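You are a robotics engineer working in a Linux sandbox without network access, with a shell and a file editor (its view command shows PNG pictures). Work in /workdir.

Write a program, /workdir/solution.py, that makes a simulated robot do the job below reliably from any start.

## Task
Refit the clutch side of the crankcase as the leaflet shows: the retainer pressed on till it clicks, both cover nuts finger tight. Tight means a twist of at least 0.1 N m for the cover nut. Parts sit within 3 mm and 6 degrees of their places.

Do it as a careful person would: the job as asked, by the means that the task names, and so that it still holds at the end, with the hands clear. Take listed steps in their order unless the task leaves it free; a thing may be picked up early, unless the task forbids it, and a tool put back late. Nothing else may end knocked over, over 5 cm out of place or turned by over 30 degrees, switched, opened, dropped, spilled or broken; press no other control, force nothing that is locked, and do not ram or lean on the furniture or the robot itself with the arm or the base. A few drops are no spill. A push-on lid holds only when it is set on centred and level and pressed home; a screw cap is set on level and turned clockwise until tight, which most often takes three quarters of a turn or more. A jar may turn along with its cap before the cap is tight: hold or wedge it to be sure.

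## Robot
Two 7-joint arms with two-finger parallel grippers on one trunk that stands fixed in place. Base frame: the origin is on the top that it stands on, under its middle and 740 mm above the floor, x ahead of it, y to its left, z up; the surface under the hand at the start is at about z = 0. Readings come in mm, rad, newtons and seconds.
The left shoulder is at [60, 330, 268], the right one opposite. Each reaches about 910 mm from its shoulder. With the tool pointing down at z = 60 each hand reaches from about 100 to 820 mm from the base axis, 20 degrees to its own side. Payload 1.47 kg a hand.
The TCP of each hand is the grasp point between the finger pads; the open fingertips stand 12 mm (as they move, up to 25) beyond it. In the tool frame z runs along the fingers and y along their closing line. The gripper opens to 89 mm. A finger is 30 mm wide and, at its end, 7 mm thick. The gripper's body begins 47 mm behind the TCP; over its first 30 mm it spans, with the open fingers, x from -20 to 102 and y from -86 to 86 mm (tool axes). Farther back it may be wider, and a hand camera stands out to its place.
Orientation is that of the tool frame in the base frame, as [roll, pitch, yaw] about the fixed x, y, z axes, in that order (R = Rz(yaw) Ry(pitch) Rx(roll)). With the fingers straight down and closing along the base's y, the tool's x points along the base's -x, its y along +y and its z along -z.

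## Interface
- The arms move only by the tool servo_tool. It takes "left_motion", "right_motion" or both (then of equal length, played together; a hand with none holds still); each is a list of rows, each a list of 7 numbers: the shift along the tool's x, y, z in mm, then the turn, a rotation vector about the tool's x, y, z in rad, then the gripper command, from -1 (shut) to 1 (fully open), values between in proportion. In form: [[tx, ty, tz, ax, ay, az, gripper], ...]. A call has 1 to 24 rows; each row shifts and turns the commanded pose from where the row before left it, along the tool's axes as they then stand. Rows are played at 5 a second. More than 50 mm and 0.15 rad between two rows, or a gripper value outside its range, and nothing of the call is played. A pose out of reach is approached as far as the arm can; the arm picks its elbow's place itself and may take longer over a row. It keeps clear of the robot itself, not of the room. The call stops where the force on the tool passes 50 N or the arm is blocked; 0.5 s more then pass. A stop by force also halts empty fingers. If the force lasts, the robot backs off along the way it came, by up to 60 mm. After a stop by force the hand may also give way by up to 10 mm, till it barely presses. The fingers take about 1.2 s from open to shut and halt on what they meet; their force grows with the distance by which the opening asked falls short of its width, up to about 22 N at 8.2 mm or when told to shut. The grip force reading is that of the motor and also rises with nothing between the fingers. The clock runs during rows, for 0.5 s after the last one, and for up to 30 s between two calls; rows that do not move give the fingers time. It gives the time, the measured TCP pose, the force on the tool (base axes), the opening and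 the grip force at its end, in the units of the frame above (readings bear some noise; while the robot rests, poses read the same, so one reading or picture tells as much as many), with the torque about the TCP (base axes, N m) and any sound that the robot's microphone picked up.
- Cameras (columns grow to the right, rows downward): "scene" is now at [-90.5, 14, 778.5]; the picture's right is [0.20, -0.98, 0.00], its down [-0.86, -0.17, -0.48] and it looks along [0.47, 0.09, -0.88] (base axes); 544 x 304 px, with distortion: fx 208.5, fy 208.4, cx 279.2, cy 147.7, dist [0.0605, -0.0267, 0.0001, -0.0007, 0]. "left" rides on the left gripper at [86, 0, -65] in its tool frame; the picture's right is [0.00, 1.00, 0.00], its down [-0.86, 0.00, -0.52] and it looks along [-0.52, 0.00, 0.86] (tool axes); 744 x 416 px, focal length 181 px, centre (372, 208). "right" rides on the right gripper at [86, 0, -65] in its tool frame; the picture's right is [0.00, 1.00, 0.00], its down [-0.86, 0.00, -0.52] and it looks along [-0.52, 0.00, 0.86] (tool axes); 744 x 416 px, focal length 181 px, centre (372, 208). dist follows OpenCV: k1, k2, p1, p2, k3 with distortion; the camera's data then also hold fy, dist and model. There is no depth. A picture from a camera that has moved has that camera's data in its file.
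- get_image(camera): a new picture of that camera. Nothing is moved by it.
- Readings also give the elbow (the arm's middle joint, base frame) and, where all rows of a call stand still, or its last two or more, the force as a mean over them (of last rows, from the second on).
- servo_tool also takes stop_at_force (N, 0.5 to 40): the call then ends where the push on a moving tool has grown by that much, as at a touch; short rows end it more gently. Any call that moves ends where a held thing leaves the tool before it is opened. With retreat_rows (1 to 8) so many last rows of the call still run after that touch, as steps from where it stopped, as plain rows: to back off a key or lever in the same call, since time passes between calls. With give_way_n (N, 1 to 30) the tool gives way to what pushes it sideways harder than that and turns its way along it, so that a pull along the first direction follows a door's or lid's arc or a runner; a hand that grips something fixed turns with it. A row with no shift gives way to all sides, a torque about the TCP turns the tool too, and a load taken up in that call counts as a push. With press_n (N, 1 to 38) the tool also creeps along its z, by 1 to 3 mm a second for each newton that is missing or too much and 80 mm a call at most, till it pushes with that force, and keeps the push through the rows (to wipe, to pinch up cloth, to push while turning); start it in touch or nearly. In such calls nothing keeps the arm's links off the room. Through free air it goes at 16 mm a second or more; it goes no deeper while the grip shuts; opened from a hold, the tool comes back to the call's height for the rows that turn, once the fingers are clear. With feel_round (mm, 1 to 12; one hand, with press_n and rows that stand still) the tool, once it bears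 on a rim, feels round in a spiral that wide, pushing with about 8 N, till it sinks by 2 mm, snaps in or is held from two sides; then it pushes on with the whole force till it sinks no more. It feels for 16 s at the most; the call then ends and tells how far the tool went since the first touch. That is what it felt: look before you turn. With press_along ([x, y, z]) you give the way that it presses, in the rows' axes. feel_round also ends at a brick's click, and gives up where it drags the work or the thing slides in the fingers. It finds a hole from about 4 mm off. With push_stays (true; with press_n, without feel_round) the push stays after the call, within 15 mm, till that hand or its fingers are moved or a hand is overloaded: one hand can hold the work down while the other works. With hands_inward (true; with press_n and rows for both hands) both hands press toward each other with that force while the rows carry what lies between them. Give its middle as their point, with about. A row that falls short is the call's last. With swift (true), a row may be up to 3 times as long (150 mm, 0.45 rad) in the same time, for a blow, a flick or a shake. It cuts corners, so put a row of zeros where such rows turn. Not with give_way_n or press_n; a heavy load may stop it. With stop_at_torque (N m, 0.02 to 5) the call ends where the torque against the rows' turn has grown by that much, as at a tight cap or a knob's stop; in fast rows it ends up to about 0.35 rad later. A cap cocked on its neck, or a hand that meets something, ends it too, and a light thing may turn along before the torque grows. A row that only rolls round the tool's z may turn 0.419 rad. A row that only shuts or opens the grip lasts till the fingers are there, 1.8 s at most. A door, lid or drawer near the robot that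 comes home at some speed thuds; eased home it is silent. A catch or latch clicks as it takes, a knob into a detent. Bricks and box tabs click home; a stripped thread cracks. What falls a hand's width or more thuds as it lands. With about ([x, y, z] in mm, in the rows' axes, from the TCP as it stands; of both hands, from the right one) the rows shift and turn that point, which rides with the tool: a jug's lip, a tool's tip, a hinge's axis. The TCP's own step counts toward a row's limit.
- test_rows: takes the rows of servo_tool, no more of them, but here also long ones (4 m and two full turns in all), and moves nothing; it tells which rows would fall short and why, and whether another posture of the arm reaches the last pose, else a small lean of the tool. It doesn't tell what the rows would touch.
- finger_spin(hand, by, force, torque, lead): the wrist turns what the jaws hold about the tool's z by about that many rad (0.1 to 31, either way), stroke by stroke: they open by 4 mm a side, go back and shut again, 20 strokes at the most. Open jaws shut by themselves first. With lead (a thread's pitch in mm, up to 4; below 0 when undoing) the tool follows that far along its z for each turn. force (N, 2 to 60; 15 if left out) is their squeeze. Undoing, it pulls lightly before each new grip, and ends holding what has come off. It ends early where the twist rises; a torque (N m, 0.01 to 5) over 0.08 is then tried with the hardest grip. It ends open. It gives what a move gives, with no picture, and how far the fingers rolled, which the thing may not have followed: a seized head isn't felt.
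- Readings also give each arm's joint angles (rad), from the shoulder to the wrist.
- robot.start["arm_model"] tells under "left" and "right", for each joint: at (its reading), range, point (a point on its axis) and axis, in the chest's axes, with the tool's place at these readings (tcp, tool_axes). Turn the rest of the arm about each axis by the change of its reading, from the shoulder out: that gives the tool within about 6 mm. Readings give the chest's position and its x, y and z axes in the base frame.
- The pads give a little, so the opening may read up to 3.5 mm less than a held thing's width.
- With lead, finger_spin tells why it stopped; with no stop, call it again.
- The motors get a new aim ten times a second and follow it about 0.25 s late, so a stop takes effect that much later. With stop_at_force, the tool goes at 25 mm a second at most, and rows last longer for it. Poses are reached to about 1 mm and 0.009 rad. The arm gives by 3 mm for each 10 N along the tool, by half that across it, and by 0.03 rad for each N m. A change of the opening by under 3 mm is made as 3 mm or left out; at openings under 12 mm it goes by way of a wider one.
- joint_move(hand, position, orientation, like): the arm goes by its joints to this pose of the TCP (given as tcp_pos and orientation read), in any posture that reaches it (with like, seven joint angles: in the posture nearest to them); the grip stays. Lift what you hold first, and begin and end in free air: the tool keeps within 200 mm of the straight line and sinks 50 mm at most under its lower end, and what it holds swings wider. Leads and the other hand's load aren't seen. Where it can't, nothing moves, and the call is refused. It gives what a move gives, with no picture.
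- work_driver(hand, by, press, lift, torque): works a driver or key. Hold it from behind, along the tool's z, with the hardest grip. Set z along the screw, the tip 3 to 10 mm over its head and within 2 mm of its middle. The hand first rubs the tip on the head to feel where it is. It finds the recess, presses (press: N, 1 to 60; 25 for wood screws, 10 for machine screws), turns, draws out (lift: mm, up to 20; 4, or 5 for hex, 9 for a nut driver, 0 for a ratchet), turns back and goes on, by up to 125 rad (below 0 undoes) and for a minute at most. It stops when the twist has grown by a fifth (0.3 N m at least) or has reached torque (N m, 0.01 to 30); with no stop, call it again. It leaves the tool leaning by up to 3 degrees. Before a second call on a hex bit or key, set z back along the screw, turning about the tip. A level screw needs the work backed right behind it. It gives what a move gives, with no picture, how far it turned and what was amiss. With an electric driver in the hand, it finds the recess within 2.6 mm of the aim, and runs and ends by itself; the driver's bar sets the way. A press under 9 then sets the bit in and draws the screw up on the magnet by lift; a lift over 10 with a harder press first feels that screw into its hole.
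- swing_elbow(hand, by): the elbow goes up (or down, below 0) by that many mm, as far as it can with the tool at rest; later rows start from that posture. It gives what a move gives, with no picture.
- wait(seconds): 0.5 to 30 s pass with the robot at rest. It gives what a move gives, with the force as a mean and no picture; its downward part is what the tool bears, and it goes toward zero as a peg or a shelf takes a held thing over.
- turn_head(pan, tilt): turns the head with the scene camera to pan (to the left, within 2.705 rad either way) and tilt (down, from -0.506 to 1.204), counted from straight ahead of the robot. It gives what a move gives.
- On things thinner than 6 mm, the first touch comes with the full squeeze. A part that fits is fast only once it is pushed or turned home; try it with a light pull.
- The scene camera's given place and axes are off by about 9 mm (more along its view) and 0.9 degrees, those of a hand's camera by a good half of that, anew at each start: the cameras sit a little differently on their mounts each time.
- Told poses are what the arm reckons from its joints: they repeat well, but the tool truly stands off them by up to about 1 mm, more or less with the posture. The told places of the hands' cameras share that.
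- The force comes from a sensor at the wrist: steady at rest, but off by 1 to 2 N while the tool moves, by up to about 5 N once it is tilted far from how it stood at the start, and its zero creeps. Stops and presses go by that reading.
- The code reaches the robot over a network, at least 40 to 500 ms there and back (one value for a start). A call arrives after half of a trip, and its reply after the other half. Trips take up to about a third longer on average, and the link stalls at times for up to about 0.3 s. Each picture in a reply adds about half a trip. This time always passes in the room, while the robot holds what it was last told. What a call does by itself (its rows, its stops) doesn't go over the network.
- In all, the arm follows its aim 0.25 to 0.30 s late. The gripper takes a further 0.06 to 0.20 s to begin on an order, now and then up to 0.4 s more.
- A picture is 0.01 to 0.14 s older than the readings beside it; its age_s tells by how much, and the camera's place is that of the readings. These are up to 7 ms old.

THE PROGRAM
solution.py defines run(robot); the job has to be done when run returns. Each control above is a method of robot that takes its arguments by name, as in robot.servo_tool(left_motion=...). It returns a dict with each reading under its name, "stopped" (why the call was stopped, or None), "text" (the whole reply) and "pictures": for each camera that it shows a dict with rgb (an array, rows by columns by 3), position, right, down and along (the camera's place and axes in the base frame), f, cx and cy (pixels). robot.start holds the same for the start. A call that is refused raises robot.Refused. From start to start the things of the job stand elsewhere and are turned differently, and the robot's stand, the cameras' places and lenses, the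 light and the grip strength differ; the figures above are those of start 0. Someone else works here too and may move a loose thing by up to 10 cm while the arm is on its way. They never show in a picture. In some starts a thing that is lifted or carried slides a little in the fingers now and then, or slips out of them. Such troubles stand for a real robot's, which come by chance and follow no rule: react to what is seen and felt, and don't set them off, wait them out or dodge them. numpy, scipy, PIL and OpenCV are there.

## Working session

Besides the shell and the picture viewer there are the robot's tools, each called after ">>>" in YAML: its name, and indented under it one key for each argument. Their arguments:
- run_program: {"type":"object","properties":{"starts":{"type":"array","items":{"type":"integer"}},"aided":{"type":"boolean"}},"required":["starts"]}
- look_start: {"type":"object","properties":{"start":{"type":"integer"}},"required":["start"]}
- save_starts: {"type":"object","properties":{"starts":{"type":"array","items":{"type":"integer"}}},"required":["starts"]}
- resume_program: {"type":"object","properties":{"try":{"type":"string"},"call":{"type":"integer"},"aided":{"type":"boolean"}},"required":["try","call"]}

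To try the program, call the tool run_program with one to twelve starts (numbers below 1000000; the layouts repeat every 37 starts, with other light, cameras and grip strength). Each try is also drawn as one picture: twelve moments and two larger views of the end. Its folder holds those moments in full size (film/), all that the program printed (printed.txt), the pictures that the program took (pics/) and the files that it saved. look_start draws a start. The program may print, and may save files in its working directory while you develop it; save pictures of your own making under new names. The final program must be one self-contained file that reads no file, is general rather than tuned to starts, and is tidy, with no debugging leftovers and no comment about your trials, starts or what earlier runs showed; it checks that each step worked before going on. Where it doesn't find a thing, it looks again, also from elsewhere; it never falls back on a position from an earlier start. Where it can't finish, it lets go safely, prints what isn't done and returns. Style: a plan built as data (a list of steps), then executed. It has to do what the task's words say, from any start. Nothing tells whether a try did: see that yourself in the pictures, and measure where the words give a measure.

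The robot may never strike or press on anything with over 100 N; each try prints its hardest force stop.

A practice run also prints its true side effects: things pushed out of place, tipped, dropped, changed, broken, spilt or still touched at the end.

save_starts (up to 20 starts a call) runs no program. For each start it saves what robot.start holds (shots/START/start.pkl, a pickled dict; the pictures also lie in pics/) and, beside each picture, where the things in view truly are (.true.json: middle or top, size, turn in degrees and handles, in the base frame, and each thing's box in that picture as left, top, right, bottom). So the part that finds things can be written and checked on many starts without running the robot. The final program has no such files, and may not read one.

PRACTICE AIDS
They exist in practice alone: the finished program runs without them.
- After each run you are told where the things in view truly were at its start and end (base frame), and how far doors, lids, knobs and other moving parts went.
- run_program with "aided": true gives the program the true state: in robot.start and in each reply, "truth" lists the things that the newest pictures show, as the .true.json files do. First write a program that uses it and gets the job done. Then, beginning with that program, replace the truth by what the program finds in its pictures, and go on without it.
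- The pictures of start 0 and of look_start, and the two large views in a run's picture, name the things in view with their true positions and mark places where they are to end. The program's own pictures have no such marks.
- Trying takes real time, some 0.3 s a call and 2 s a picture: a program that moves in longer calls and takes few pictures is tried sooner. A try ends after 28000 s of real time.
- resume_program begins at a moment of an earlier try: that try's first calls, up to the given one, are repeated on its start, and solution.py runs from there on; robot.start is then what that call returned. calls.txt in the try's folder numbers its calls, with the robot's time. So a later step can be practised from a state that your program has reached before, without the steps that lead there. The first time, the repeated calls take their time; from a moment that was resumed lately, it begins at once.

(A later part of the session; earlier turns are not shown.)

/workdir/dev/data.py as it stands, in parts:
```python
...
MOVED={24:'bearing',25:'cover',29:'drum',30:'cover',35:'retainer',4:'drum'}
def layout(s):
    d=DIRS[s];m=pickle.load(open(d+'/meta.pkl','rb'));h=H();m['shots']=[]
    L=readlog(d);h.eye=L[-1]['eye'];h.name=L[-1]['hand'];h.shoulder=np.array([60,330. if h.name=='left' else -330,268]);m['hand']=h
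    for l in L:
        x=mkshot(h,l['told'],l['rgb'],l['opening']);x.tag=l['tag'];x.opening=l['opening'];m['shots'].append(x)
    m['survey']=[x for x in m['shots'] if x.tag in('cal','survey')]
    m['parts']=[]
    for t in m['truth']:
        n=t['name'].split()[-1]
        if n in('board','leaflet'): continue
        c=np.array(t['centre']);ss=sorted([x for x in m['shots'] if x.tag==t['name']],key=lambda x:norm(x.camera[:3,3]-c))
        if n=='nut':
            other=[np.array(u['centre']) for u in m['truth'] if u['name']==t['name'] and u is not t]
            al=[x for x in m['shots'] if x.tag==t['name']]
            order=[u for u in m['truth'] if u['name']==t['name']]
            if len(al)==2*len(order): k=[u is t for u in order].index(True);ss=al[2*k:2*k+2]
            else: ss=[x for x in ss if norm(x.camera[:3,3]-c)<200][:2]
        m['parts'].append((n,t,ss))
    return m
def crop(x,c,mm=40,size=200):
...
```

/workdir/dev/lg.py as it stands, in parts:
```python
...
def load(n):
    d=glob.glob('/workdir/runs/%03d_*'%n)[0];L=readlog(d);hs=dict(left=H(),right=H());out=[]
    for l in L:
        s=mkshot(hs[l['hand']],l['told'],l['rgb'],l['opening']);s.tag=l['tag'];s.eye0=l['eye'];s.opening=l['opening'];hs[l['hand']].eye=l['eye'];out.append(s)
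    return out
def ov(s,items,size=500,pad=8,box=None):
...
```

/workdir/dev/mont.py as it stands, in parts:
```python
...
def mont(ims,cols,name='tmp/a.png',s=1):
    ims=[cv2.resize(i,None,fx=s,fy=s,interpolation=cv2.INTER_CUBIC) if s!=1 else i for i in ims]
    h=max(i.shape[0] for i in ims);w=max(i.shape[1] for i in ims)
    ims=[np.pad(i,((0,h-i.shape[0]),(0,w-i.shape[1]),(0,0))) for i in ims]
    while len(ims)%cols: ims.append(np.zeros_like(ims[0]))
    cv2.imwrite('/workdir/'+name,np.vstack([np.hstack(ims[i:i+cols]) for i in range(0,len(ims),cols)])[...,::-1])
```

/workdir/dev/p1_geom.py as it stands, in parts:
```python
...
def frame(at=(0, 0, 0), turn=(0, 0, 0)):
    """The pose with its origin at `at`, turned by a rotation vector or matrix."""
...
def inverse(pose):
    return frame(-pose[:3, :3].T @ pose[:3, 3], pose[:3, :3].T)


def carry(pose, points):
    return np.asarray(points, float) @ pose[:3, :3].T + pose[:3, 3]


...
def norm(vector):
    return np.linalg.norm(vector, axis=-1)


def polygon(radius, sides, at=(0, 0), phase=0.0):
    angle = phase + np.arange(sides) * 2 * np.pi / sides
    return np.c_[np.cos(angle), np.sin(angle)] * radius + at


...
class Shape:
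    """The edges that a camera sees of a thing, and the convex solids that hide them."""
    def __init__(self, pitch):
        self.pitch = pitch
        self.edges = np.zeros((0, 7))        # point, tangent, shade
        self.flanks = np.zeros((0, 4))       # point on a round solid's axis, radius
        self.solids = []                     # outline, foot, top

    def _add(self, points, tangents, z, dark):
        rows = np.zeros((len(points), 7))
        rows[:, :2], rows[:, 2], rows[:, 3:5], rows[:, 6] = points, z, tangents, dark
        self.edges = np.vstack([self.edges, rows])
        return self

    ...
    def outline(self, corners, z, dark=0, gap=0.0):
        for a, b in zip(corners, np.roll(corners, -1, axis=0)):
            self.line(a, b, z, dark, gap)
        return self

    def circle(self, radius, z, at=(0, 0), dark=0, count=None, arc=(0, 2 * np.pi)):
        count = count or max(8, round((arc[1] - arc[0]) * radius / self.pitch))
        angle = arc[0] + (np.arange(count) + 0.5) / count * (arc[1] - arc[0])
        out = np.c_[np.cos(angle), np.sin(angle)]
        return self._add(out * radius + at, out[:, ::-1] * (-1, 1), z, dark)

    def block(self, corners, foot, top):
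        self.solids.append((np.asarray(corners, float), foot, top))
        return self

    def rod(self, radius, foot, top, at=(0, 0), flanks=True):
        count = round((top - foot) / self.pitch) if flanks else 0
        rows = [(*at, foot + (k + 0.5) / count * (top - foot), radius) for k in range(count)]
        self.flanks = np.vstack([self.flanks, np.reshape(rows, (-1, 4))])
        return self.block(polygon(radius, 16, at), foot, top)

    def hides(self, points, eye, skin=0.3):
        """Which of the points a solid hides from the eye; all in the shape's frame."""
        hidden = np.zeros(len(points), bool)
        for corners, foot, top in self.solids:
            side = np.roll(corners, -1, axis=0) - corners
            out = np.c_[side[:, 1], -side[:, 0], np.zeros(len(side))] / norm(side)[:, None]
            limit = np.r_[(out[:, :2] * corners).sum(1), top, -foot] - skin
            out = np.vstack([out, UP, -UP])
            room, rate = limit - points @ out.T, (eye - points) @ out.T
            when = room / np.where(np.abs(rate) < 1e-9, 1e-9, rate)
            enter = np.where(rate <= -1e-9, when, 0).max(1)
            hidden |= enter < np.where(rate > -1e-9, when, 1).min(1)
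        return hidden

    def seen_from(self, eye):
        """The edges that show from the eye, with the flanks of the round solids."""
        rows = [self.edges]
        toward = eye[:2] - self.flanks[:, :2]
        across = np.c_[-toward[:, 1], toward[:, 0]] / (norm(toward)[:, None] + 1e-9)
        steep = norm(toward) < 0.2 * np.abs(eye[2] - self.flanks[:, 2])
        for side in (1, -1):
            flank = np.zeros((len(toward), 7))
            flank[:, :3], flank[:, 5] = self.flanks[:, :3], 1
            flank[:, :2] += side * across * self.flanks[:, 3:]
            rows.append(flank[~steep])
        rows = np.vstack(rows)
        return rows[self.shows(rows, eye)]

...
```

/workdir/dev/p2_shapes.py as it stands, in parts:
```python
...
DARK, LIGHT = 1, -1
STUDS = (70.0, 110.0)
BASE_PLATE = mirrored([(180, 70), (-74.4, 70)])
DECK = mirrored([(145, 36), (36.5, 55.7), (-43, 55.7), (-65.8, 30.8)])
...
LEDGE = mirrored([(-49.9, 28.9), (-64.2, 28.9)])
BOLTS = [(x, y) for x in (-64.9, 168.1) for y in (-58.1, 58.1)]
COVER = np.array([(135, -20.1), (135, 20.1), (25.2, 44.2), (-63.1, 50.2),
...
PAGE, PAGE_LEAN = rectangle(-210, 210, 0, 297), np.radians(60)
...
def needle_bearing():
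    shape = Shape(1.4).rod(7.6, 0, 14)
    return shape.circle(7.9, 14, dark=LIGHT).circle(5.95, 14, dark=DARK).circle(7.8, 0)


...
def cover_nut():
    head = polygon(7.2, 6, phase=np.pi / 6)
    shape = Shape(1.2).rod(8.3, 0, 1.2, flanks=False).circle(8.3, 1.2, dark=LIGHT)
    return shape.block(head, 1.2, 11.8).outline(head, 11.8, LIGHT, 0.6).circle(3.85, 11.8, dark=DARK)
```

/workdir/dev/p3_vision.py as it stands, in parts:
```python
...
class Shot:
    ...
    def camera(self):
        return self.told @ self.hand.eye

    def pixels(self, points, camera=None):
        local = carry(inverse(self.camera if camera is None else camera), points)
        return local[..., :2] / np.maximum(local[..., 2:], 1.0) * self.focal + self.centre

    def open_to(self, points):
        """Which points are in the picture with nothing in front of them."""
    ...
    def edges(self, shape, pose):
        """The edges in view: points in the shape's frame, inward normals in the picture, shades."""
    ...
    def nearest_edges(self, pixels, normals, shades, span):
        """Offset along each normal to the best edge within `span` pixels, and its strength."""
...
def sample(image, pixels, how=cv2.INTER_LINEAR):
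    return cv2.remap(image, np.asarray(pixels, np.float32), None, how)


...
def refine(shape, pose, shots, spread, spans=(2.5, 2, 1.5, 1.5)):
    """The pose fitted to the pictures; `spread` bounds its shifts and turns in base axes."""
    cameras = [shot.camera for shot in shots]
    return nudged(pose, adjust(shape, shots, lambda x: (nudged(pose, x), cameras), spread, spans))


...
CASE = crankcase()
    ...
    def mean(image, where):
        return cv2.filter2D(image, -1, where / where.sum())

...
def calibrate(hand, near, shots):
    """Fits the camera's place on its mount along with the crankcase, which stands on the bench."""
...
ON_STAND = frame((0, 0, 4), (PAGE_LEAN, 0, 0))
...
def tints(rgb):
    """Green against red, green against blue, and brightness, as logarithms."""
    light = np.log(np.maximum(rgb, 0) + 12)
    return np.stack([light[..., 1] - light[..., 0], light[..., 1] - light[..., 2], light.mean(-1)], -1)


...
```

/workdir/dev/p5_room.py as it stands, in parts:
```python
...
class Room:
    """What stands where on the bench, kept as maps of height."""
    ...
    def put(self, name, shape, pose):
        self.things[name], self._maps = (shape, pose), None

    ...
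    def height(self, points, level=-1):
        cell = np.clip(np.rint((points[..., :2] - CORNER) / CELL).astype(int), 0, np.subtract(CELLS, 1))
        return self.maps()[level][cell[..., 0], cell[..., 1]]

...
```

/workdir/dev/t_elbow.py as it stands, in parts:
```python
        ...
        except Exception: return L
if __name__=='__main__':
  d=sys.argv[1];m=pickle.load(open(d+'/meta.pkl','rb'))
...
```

View /workdir/tmp/a.png

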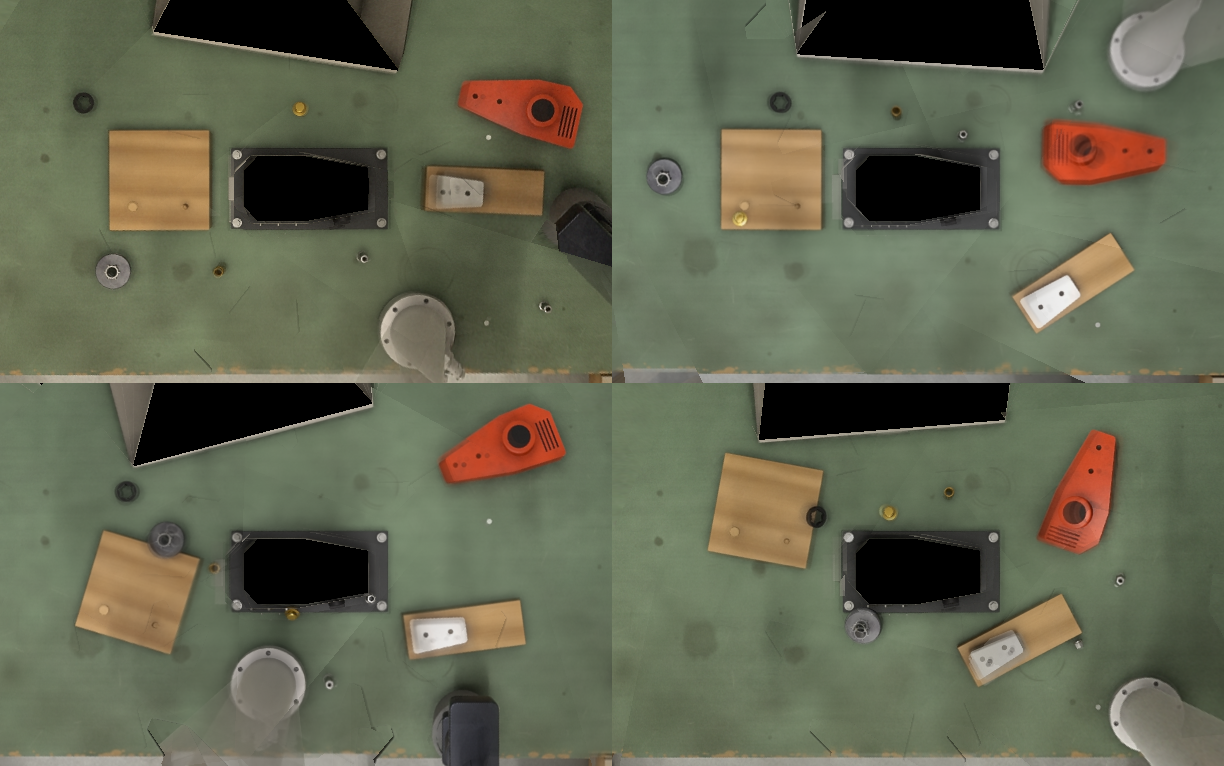

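```bash
cd /workdir/dev; cat > t1.py <<'E'
from data import *
from p3_vision import tints
R={}
def cols(x,pts):
    ok=x.open_to(pts)
    if ok.mean()<.9: return None
    return tints(sample(x.rgb,x.pixels(pts)[None])[0])
for s in range(37):
    m=layout(s);case=m['case']
    deck=carry(case,[(x,y,50) for x in(-30,-15,0,15,30) for y in(-42,-36,36,42)])
    g=[cols(x,deck) for x in m['survey']];gs=np.array([np.median(c,0) for c in g if c is not None]);g=np.median(gs[:3],0)
    R.setdefault('deck',[]).append(g);R.setdefault('deckvar',[]).append(gs.std(0))
    grid=carry(case,[(x,y,0) for x in range(-300,400,20) for y in range(-200,200,20)])
    allc=np.vstack([tints(sample(x.rgb,x.pixels(grid[x.open_to(grid)])[None])[0]) for x in m['survey']])
    b=np.median(allc,0);R.setdefault('bench',[]).append(b-g);R.setdefault('benchabs',[]).append(b)
    g=np.r_[g[:2],b[2]]
    for t in m['truth']:
        n=t['name'].split()[-1];c=np.array(t['centre']);top=t['foot_top_z'][1]
        if t['tilt']>2 or n=='leaflet' or MOVED.get(s)==n: continue
        r=dict(nut=5.2,bearing=7,retainer=6,sprocket=15.5,drum=21,plate=12,cover=31,board=30)[n]
        pts=np.c_[polygon(r,16,c[:2]),np.full(16,top-dict(drum=11,cover=12,board=6).get(n,0))]
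        if n=='board' and 'narrow' in t['name']: continue
        sv=sorted([x for x in m['survey'] if x.open_to(pts).all()],key=lambda x:norm(x.camera[:3,3]-c))
        for x in sv[:2]: R.setdefault(n,[]).append(np.median(cols(x,pts),0)-g)
for n,v in R.items(): print(n.ljust(9),*[np.percentile(v,[0,10,50,90,100],axis=0)[:,k] for k in range(3)])
E
python t1.py
```

```text
deck      [-0.06 -0.04 -0.01  0.02  0.04] [-0.02  0.02  0.05  0.1   0.27] [4.99 5.02 5.14 5.24 5.31]
deckvar   [0. 0. 0. 0. 0.] [0.   0.   0.01 0.01 0.01] [0.06 0.09 0.12 0.17 0.18]
bench     [0.11 0.12 0.12 0.13 0.13] [0.13 0.13 0.13 0.14 0.14] [-0.44 -0.42 -0.34 -0.27 -0.25]
benchabs  [0.06 0.08 0.11 0.15 0.16] [0.11 0.15 0.19 0.23 0.4 ] [4.63 4.72 4.81 4.9  4.98]
nut       [-0.06  0.01  0.02  0.04  0.07] [-0.06 -0.04  0.01  0.06  0.12] [-0.41 -0.17  0.1   0.52  0.71]
plate     [-0.02 -0.    0.01  0.02  0.04] [-0.09 -0.05 -0.02  0.01  0.02] [-0.03  0.06  0.48  0.77  0.89]
cover     [-0.93 -0.91 -0.87 -0.62 -0.47] [0.08 0.11 0.41 0.51 0.53] [-0.49 -0.39 -0.29 -0.04  0.26]
bearing   [-0.27 -0.18 -0.09 -0.03  0.  ] [-0.01  0.27  0.32  0.39  0.64] [-0.47 -0.31 -0.06  0.28  0.5 ]
drum      [-0.    0.01  0.01  0.02  0.02] [-0.09 -0.08 -0.07 -0.05 -0.05] [-0.48 -0.38 -0.14  0.3   0.48]
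sprocket  [-0.12 -0.02  0.03  0.06  0.09] [-0.05 -0.03  0.02  0.06  0.1 ] [-0.95 -0.86 -0.76 -0.53 -0.48]
board     [-0.21 -0.19 -0.18 -0.18 -0.16] [0.24 0.26 0.29 0.32 0.33] [-0.03  0.07  0.2   0.29  0.34]
retainer  [-0.17 -0.14 -0.13 -0.    0.01] [-0.03  0.14  0.57  0.64  0.69] [-0.35 -0.13  0.16  0.65  0.84]
```

```bash
cd /workdir/dev; python - <<'E'
p='p1_geom.py';s=open(p).read()
old=s[s.index("    def hides(self"):s.index("    def seen_from(self")]
new='''    def faces(self):
        """Per solid: the outward normals of its faces, and their distances from the origin."""
        if self._faces is None:
            most = max(len(corners) for corners, _, _ in self.solids) + 2
            self._faces = np.zeros((len(self.solids), most, 4))
            for faces, (corners, foot, top) in zip(self._faces, self.solids):
                side = np.roll(corners, -1, axis=0) - corners
                out = side[:, ::-1] * (1, -1) / norm(side)[:, None]
                faces[:] = (0, 0, 1, top)
                faces[:len(out) + 1] = np.r_[np.c_[out, 0 * out[:, 0], (out * corners).sum(1)], [(0, 0, -1, -foot)]]
        return self._faces[..., :3], self._faces[..., 3]

    def hides(self, points, eye, skin=0.3):
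        """Which of the points a solid hides from the eye; all in the shape's frame."""
        out, limit = self.faces()
        heights = out @ points.T
        rate = (out @ eye)[..., None] - heights
        when = (limit[..., None] - skin - heights) / np.where(np.abs(rate) < 1e-9, 1e-9, rate)
        return (np.where(rate <= -1e-9, when, 0).max(1) < np.where(rate > -1e-9, when, 1).min(1)).any(0)

'''
s=s.replace(old,new)
s=s.replace("        self.solids = []                     # outline, foot, top\n","        self.solids = []                     # outline, foot, top\n        self._faces = None\n")
s=s.replace('''    def block(self, corners, foot, top):''','''    def post(self, at, foot, top):
        count = round((top - foot) / self.pitch)
        heights = foot + (np.arange(count) + 0.5) / count * (top - foot)
        self.edges = np.vstack([self.edges, [(*at, z, 0, 0, 1, 0) for z in heights]])
        return self

    def block(self, corners, foot, top):''')
open(p,'w').write(s)
p='p2_shapes.py';s=open(p).read()
s=s.replace(".circle(5.95, 14, dark=DARK).circle(7.8, 0)",".circle(5.95, 14, dark=DARK).circle(7.8, 0).circle(5.95, 0)")
s=s.replace('''    return shape.block(head, 1.2, 11.8).outline(head, 11.8, LIGHT, 0.6).circle(3.85, 11.8, dark=DARK)''','''    for corner in head:
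        shape.post(corner, 3, 10)
    shape.block(head, 1.2, 11.8).outline(head, 11.8, LIGHT, 0.6)
    return shape.circle(3.85, 11.8, dark=DARK).circle(3.85, 0).circle(8.3, 0, count=20)''')
open(p,'w').write(s)
E
cat > t_cache.py <<'E'
from data import *
from p5_room import *
from p3_vision import tints
import time
out={}
for s in range(37):
    m=layout(s);case=m['case'];t0=time.time();sh=m['survey']
    deck=carry(case,[(x,y,50) for x in(-30,-15,0,15,30) for y in(-42,-36,36,42)])
    g=np.median(np.vstack([tints(sample(x.rgb,x.pixels(deck)[None])[0]) for x in sh[:3]]),0)
    ground=Room();ground.put('case',CASE,case)
    scr=[(CASE,case),(Shape(1).block(PAGE,-150,0),m['leaf']@ON_STAND),(Shape(1).rod(55,0,900,flanks=False),np.eye(4))]+[(Shape(1).rod(63,0,300,flanks=False),frame((60,y,0))) for y in(330,-330)]
    pts=carry(case,np.dstack(np.meshgrid(np.arange(-520,600,2.),np.arange(-340,340,2.),[0.0],indexing='ij')))
    pts[...,2]=ground.height(pts)+9
    tot=0;w=0
    for x in sh:
        x.screens=scr;co=pts[1::3,1::3]
        ok=x.open_to(co.reshape(-1,3)).reshape(co.shape[:2])
        k=cv2.resize((cv2.erode(ok.astype(np.uint8),np.ones((2,2)))*(250/norm(co-x.camera[:3,3]))**8).astype(np.float32),pts.shape[1::-1])
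        tot=tot+tints(sample(x.rgb,x.pixels(pts)))*k[...,None];w=w+k
    v=tot/(w[...,None]+1e-9);g[2]=np.median(v[w>.05][:,2])
    out[s]=dict(v=(v-g).astype(np.float16),w=w.astype(np.float16),truth=[(n,carry(inverse(case),t['centre']),t['tilt']) for n,t,_ in m['parts']])
print(time.time()-t0)
pickle.dump(out,open('../tmp/top.pkl','wb'))
E
python t_cache.py
```

```text
0.8566684722900391
```

```bash
cd /workdir/dev; cat > t_merit.py <<'E'
import pickle,cv2,numpy as np
from scipy import ndimage
D=pickle.load(open('../tmp/top.pkl','rb'))
def ramp(x,a,b): return np.clip((x-a)/(b-a),0,1)
def ring(im,a,b):
    t=np.arange(-int(b/2),int(b/2)+1)*2;r=np.hypot(t,t[:,None]);k=((r>=a)&(r<=b)).astype(np.float32)
    return cv2.filter2D(im,-1,k/k.sum())
R={}
for s,d in D.items():
    v=d['v'].astype(np.float32);ok=d['w']>1e-3;v[~ok]=(0.12,.13,0);a,b,l=v.transpose(2,0,1)
    green=(np.hypot(a-.12,b-.13)<.06)&ok
    lab,n=ndimage.label(ndimage.binary_opening(green,np.ones((5,5))));big=lab==np.bincount(lab[lab>0]).argmax()
    hull=cv2.convexHull(np.argwhere(big)[:,::-1].astype(np.int32));on=cv2.erode(cv2.fillConvexPoly(np.zeros(ok.shape,np.uint8),hull,1),np.ones((9,9)))>0
    steel=ramp(np.hypot(a,b+.02),.18,.06);gold=ramp(b+.6*a,.2,.45);orange=ramp(a,-.3,-.6);black=ramp(l,-.3,-.7)*ramp(np.hypot(a,b),.4,.2)
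    u=np.clip(v*(250,250,90)+128,0,255).astype(np.uint8);sal=np.linalg.norm(u.astype(np.float32)-cv2.medianBlur(u,21),axis=2)
    odd=ramp(sal,6,50)
    warm=ramp(b-a,0.1,.4)
    white=steel*ramp(l,-.3,0)
    P=dict(drum=(steel*ramp(l,-.8,-.5),0,26,36,44),sprocket=(black,10,18,23,30),retainer=(gold,0,10,17,24),bearing=(warm*odd,0,8,14,20),nut=(steel*odd,0,8,14,20),plate=(white,0,22,54,62),cover=(orange,0,30,120,124))
    for n,(p,a0,a1,b0,b1) in P.items():
        p=p.astype(np.float32);mer=(ring(p,a0,a1)-ring(p,b0,b1))*on*ok
        pk=np.argwhere((mer==ndimage.maximum_filter(mer,2*int(a1/2)+3))&(mer>0.02));pk=pk[np.argsort(-mer[tuple(pk.T)])];xy=pk*2+(-520,-340)
        for n2,c,tilt in d['truth']:
            if n2==n:
                e=np.linalg.norm(xy-c[:2],axis=1);k=np.flatnonzero(e<dict(cover=70,plate=25,drum=12).get(n,8))
                R.setdefault(n,[]).append((s,int(k[0]),round(float(e[k[0]])),round(float(mer[tuple(pk[k[0]])]),2)) if len(k) else (s,99,99,0))
for n,r in R.items():
    print(n,'ranks',np.bincount([min(x[1],12) for x in r]),'maxerr',max(x[2] for x in r),'minmerit',min(x[3] for x in r),[x for x in r if x[1]>(6 if n=='nut' else 2)])
E
python t_merit.py
```

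```text
drum ranks [36  1] maxerr 8 minmerit 0.71 []
sprocket ranks [23 14] maxerr 7 minmerit 0.67 []
retainer ranks [33  4] maxerr 8 minmerit 0.4 []
bearing ranks [25 11  0  0  0  0  0  0  0  0  1] maxerr 4 minmerit 0.58 [(3, 10, 4, 0.58)]
nut ranks [ 5  7  2  6  8  3  3  2  3  2  4  1 28] maxerr 99 minmerit 0 [(0, 8, 0, 0.66), (1, 11, 0, 0.64), (2, 16, 2, 0.61), (2, 12, 2, 0.63), (3, 8, 1, 0.66), (4, 19, 1, 0.57), (5, 12, 1, 0.6), (5, 10, 4, 0.61), (6, 15, 3, 0.62), (6, 13, 3, 0.64), (7, 7, 1, 0.68), (8, 16, 4, 0.54), (9, 26, 1, 0.46), (9, 27, 0, 0.44), (10, 23, 7, 0.52), (10, 25, 2, 0.5), (12, 9, 2, 0.59), (12, 15, 1, 0.52), (14, 17, 3, 0.56), (15, 10, 3, 0.6), (15, 19, 2, 0.53), (17, 25, 3, 0.52), (18, 24, 1, 0.55), (18, 21, 0, 0.59), (19, 24, 0, 0.5), (19, 12, 1, 0.62), (20, 14, 2, 0.57), (21, 16, 2, 0.52), (24, 10, 3, 0.65), (25, 9, 1, 0.67), (26, 10, 2, 0.61), (27, 99, 99, 0), (27, 22, 2, 0.54), (30, 8, 1, 0.64), (31, 21, 1, 0.54), (33, 32, 3, 0.45), (34, 99, 99, 0), (35, 7, 2, 0.65), (36, 12, 1, 0.63), (36, 16, 2, 0.56)]
plate ranks [37] maxerr 19 minmerit 0.92 []
cover ranks [35  2] maxerr 67 minmerit 0.77 []
```

```bash
cd /workdir/dev; python - <<'E'
s=open('t_merit.py').read()
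s=s.replace("nut=(steel*odd,0,8,14,20)","nut=(steel*odd*ramp(l,-.6,-.2),0,8,14,20)")
s=s.replace("        pk=np.argwhere","""        if n=='nut':
            X,Y=np.meshgrid(np.arange(-520,600,2.),np.arange(-340,340,2.),indexing='ij')
            mer[(X>-70)&(X<148)&(abs(Y)<np.interp(X,(36,145),(57,38)))]*=.3
            for n2,c,_ in d['truth']:
                if n2 in('drum','plate','cover'): mer[np.hypot(X-c[0],Y-c[1])<dict(drum=32,plate=35,cover=45)[n2]]=0
            for x in(-65,168):
                for y in(-58,58): mer[np.hypot(X-x,Y-y)<11]=0
        pk=np.argwhere""")
s=s.replace("x[1]>(6 if","x[1]>(4 if")
open('t_merit.py','w').write(s)
E
python t_merit.py | grep nut
```

```text
nut ranks [ 0  0  7  2  3  2  3  6  4  5  4  4 34] maxerr 7 minmerit 0.29 [(0, 9, 0, 0.56), (1, 15, 0, 0.52), (1, 12, 1, 0.58), (2, 17, 2, 0.54), (2, 15, 2, 0.58), (3, 19, 4, 0.45), (4, 18, 1, 0.52), (4, 10, 1, 0.6), (5, 14, 1, 0.46), (5, 20, 5, 0.31), (6, 15, 3, 0.39), (6, 14, 2, 0.43), (7, 8, 1, 0.64), (8, 10, 4, 0.5), (8, 5, 1, 0.61), (9, 15, 1, 0.44), (9, 16, 0, 0.44), (10, 19, 7, 0.44), (10, 17, 2, 0.47), (11, 7, 4, 0.64), (12, 7, 2, 0.5), (12, 10, 1, 0.43), (13, 13, 1, 0.59), (14, 6, 3, 0.63), (14, 12, 3, 0.54), (15, 11, 3, 0.54), (15, 14, 2, 0.47), (16, 7, 2, 0.62), (17, 13, 1, 0.56), (17, 16, 3, 0.44), (18, 22, 1, 0.43), (18, 18, 0, 0.45), (19, 14, 0, 0.44), (19, 11, 1, 0.57), (20, 9, 1, 0.57), (20, 16, 2, 0.45), (21, 7, 0, 0.55), (21, 19, 2, 0.34), (22, 8, 3, 0.64), (23, 8, 3, 0.63), (23, 7, 1, 0.64), (24, 11, 3, 0.59), (24, 13, 3, 0.52), (25, 11, 1, 0.56), (25, 9, 2, 0.57), (26, 16, 2, 0.45), (26, 9, 0, 0.59), (27, 21, 2, 0.35), (27, 14, 2, 0.44), (28, 6, 1, 0.68), (28, 7, 3, 0.66), (29, 20, 2, 0.49), (30, 8, 1, 0.49), (30, 6, 1, 0.54), (31, 17, 1, 0.45), (31, 5, 1, 0.65),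 (33, 9, 0, 0.6), (33, 21, 4, 0.29), (34, 38, 0, 0.31), (35, 10, 2, 0.58), (36, 14, 2, 0.45), (36, 13, 2, 0.47)]
```

```bash
cd /workdir/dev; python - <<'E'
s=open('t_merit.py').read()
s=s.replace("        for n2,c,tilt in d['truth']:\n            if n2==n:","""        if n=='nut' and s in(9,34):
            im=np.clip(np.exp(l)[...,None]*np.exp(np.dstack([-b,0*a,-a]))*110,0,255).astype(np.uint8).transpose(1,0,2).copy()
            for k,q in enumerate(pk[:20]): cv2.circle(im,(int(q[0]),int(q[1])),7,(255,0,255))
            IM.append(np.hstack([im,cv2.cvtColor((p.T*255).astype(np.uint8),cv2.COLOR_GRAY2BGR)]));cv2.imwrite('../tmp/a.png',np.vstack(IM))
        for n2,c,tilt in d['truth']:
            if n2==n:""").replace("R={}","R={};IM=[]")
open('t_merit.py','w').write(s)
E
python t_merit.py >/dev/null
```

```text
(no output)
```

View /workdir/tmp/a.png

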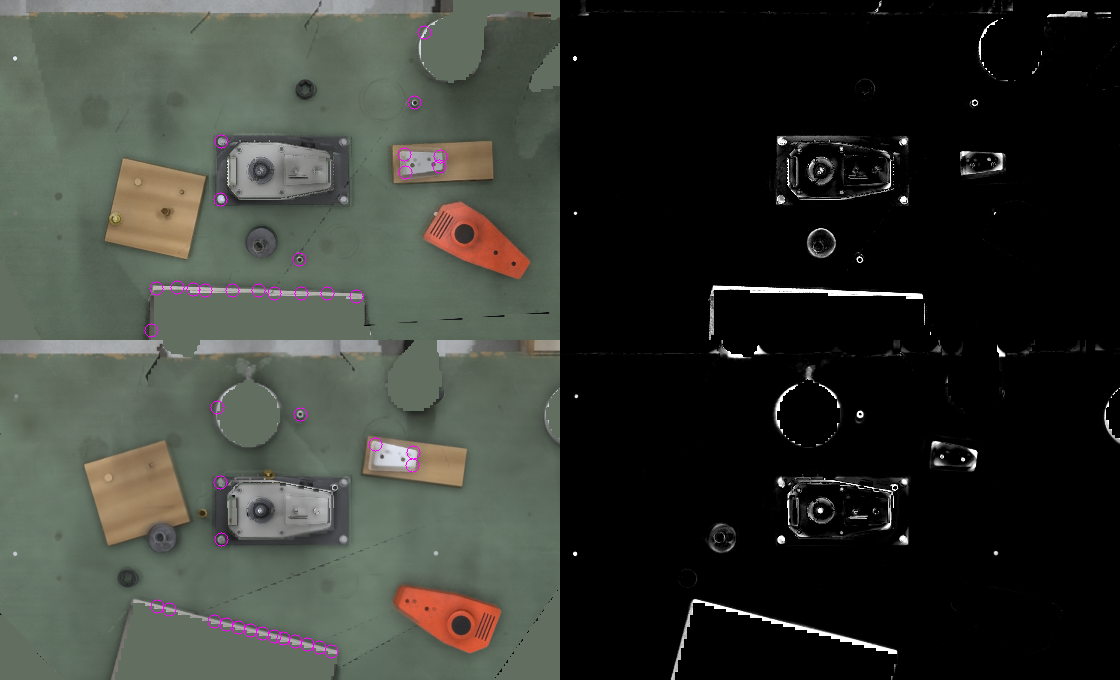

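```bash
cd /workdir/dev; cat > t1.py <<'E'
from data import *
ims=[]
for s,k in((9,1),(34,0),(16,2),(16,5)):
    m=layout(s);ims.append(ov(m['shots'][k],[(CASE,m['case'])],560))
mont(ims,2)
E
python t1.py
```

```text
(no output)
```

View /workdir/tmp/a.png

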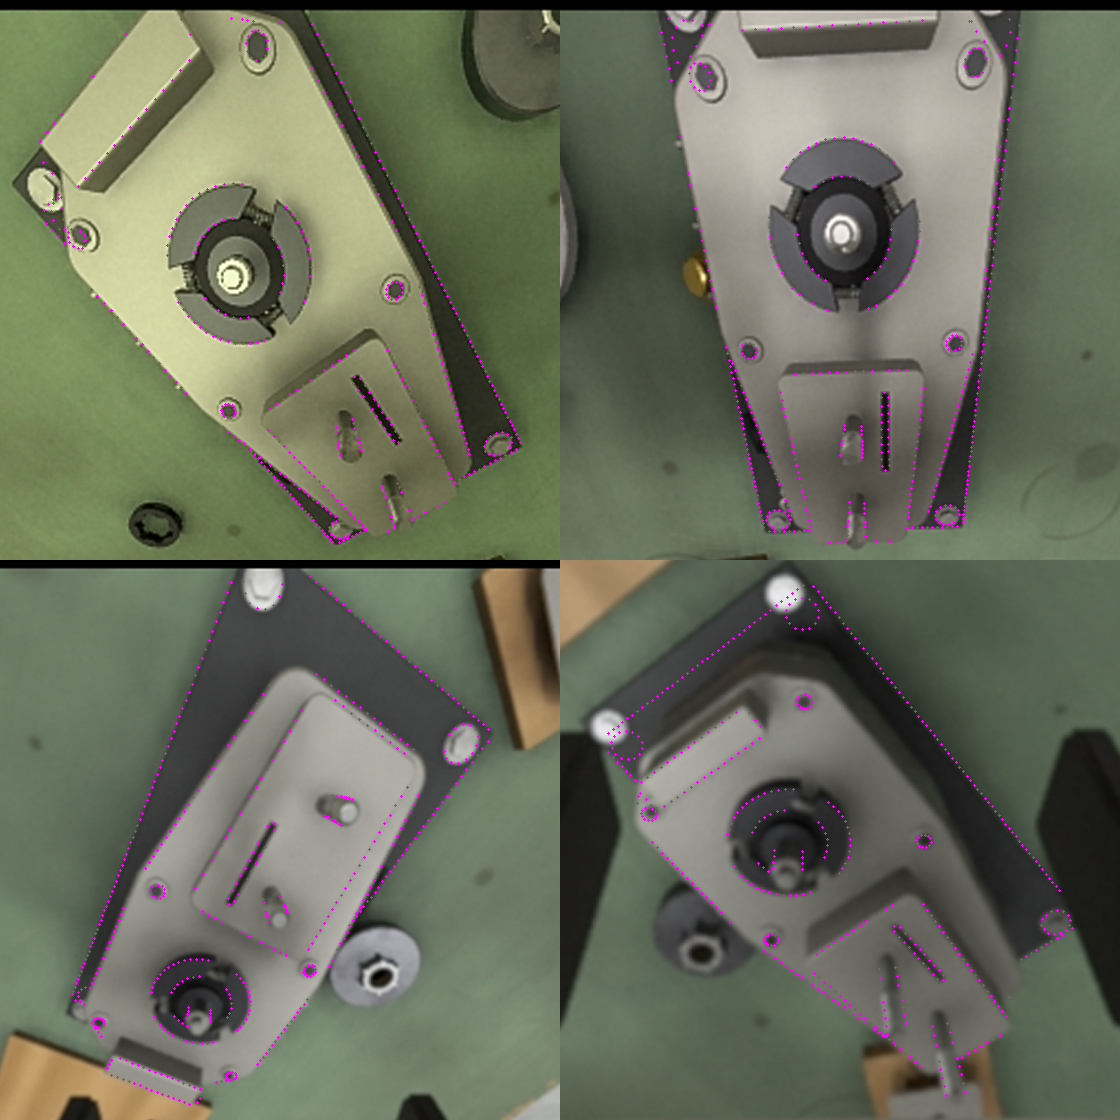

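```bash
cd /workdir/dev; sed -i 's/(-74.4, 70)/(-88, 70)/; s/for x in (-64.9, 168.1)/for x in (-76.1, 168.1)/' p2_shapes.py; cat > t_dims.py <<'E'
import p1_geom,numpy as np
G=[];_add=p1_geom.Shape._add
def add(s,points,tangents,z,dark):
    s.groups=getattr(s,'groups',[])+[(len(s.edges),len(s.edges)+len(points))];return _add(s,points,tangents,z,dark)
p1_geom.Shape._add=add
from data import *
def residuals(shape,items):
    key={tuple(np.round(e[:3],4)):i for i,e in enumerate(shape.edges)};rows=[]
    for x,P in items:
        pts,nn,shd=x.edges(shape,P)
        if len(pts)<10: continue
        uv=x.pixels(carry(P,pts));off,w=x.nearest_edges(uv,nn,shd,2.0)
        J=np.stack([((x.pixels(carry(P,pts+d*.1))-uv)*nn).sum(1)*10 for d in np.eye(3)],1)
        for p,o,ww,j in zip(pts,off,w,J):
            i=key.get(tuple(np.round(p,4)))
            if i is not None and ww>.1: rows.append((i,o,ww,*j))
    rows=np.array(rows)
    for a,b in shape.groups:
        r=rows[(rows[:,0]>=a)&(rows[:,0]<b)]
        if len(r)<20: continue
        e=shape.edges[r[:,0].astype(int)];n=np.c_[e[:,4],-e[:,3]]
        A=np.c_[(r[:,3:5]*n).sum(1),r[:,5],r[:,3:5]];w=r[:,2].copy();x=np.zeros(4)
        curved=np.ptp(shape.edges[a:b,3])>1.5
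        for _ in range(5):
            ww=w/(1+((A@x-r[:,1])/.5)**2);x=np.linalg.solve(A.T@(A*ww[:,None])+np.diag([1,1]+[1 if curved else 1e9]*2),A.T@(ww*r[:,1]))
        print(shape.edges[a:b,:3].mean(0).round(0),'out %.2f dz %.2f'%tuple(x[:2]),x[2:] if curved else '','rms %.2f'%np.median(abs(A@x-r[:,1])),len(r))
if __name__=='__main__':
  items=[]
  for s in range(0,37,2):
    m=layout(s);case=calibrate(m['hand'],m['case'],m['shots'][:3])
    for x in m['shots']:
        if x.tag in('cal','survey') and norm(x.camera[:3,3]-carry(case,(40,0,50)))<300: items.append((x,refine(CASE,case,[x],(.5,.5,.3,.002,.002,.002))))
  print(len(items));residuals(CASE,items)
E
python t_dims.py
```

```text
113
[46. 70.  6.] out -0.09 dz 0.16  rms 0.07 3374
[-88.  -0.   6.] out 1.54 dz 0.83  rms 0.16 1032
[ 46. -70.   6.] out -0.02 dz 0.31  rms 0.08 3486
[180.   0.   6.] out 0.17 dz -0.15  rms 0.10 3091
[46. 70.  0.] out -0.05 dz 0.47  rms 0.07 2505
[-88.  -0.   0.] out 1.78 dz 0.00  rms 0.08 584
[ 46. -70.   0.] out 0.10 dz 0.78  rms 0.05 1310
[91. 46. 50.] out 0.20 dz 0.36  rms 0.33 1930
[-3. 56. 50.] out 0.26 dz -0.86  rms 0.15 1191
[-54.  43.  50.] out 1.34 dz 1.15  rms 0.25 258
[-54. -43.  50.] out -0.03 dz -0.09  rms 0.21 344
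[ -3. -56.  50.] out -0.07 dz 0.00  rms 0.12 1597
[ 91. -46.  50.] out -0.07 dz -0.41  rms 0.14 2269
[145.  -0.  50.] out -1.05 dz 1.38  rms 0.19 703
[93. 27. 68.] out -0.16 dz -0.01  rms 0.21 2401
[48.  0. 68.] out -0.22 dz -0.62  rms 0.13 1542
[ 93. -27.  68.] out 0.07 dz -0.41  rms 0.24 2197
[138.  -0.  68.] out -0.67 dz 0.84  rms 0.17 1015
[-57.  29.  70.] out 0.23 dz 0.38  rms 0.19 287
[-64.  -0.  70.] out -0.07 dz 0.46  rms 0.18 1458
[-57. -29.  70.] out -0.55 dz -0.70  rms 1.37 248
[-50.   0.  70.] out -0.04 dz -0.16  rms 0.17 1534
[76. 12. 69.] out -0.05 dz -0.00  rms 0.10 1021
[95. 14. 69.] out -0.03 dz 0.07  rms 0.06 111
[76. 15. 69.] out -0.05 dz 0.14  rms 0.09 1034
[57. 14. 69.] out 0.03 dz 0.13  rms 0.09 110
[-76. -58.   8.] out -0.07 dz 0.35 [-1.87  0.1 ] rms 0.15 749
[-76.  58.   8.] out -0.06 dz 0.50 [-1.82 -0.06] rms 0.18 798
[168. -58.   8.] out 0.03 dz 0.24 [-0.06  0.02] rms 0.10 1272
[168.  58.   8.] out 0.06 dz 0.18 [-0.   -0.11] rms 0.12 1042
[-45. -44.  54.] out -0.24 dz 0.17 [0.05 2.14] rms 0.22 1208
[-45.  44.  54.] out 0.04 dz 0.17 [ 0.07 -0.15] rms 0.17 1185
[ 42. -44.  54.] out -0.08 dz 0.18 [0.02 0.09] rms 0.13 1306
[42. 44. 54.] out -0.11 dz 0.07 [0.04 0.85] rms 0.17 1330
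[12. 21. 62.] out 0.24 dz -0.86  rms 0.26 1380
[ 8. 14. 62.] out -0.12 dz 0.20  rms 0.13 751
[-24.   0.  62.] out -0.08 dz -0.05  rms 0.10 1445
[-16.  -0.  62.] out -0.04 dz 0.10  rms 0.13 641
[ 12. -21.  62.] out 0.31 dz -0.84  rms 0.27 1539
[  8. -13.  62.] out 0.12 dz 0.29  rms 0.10 720
```

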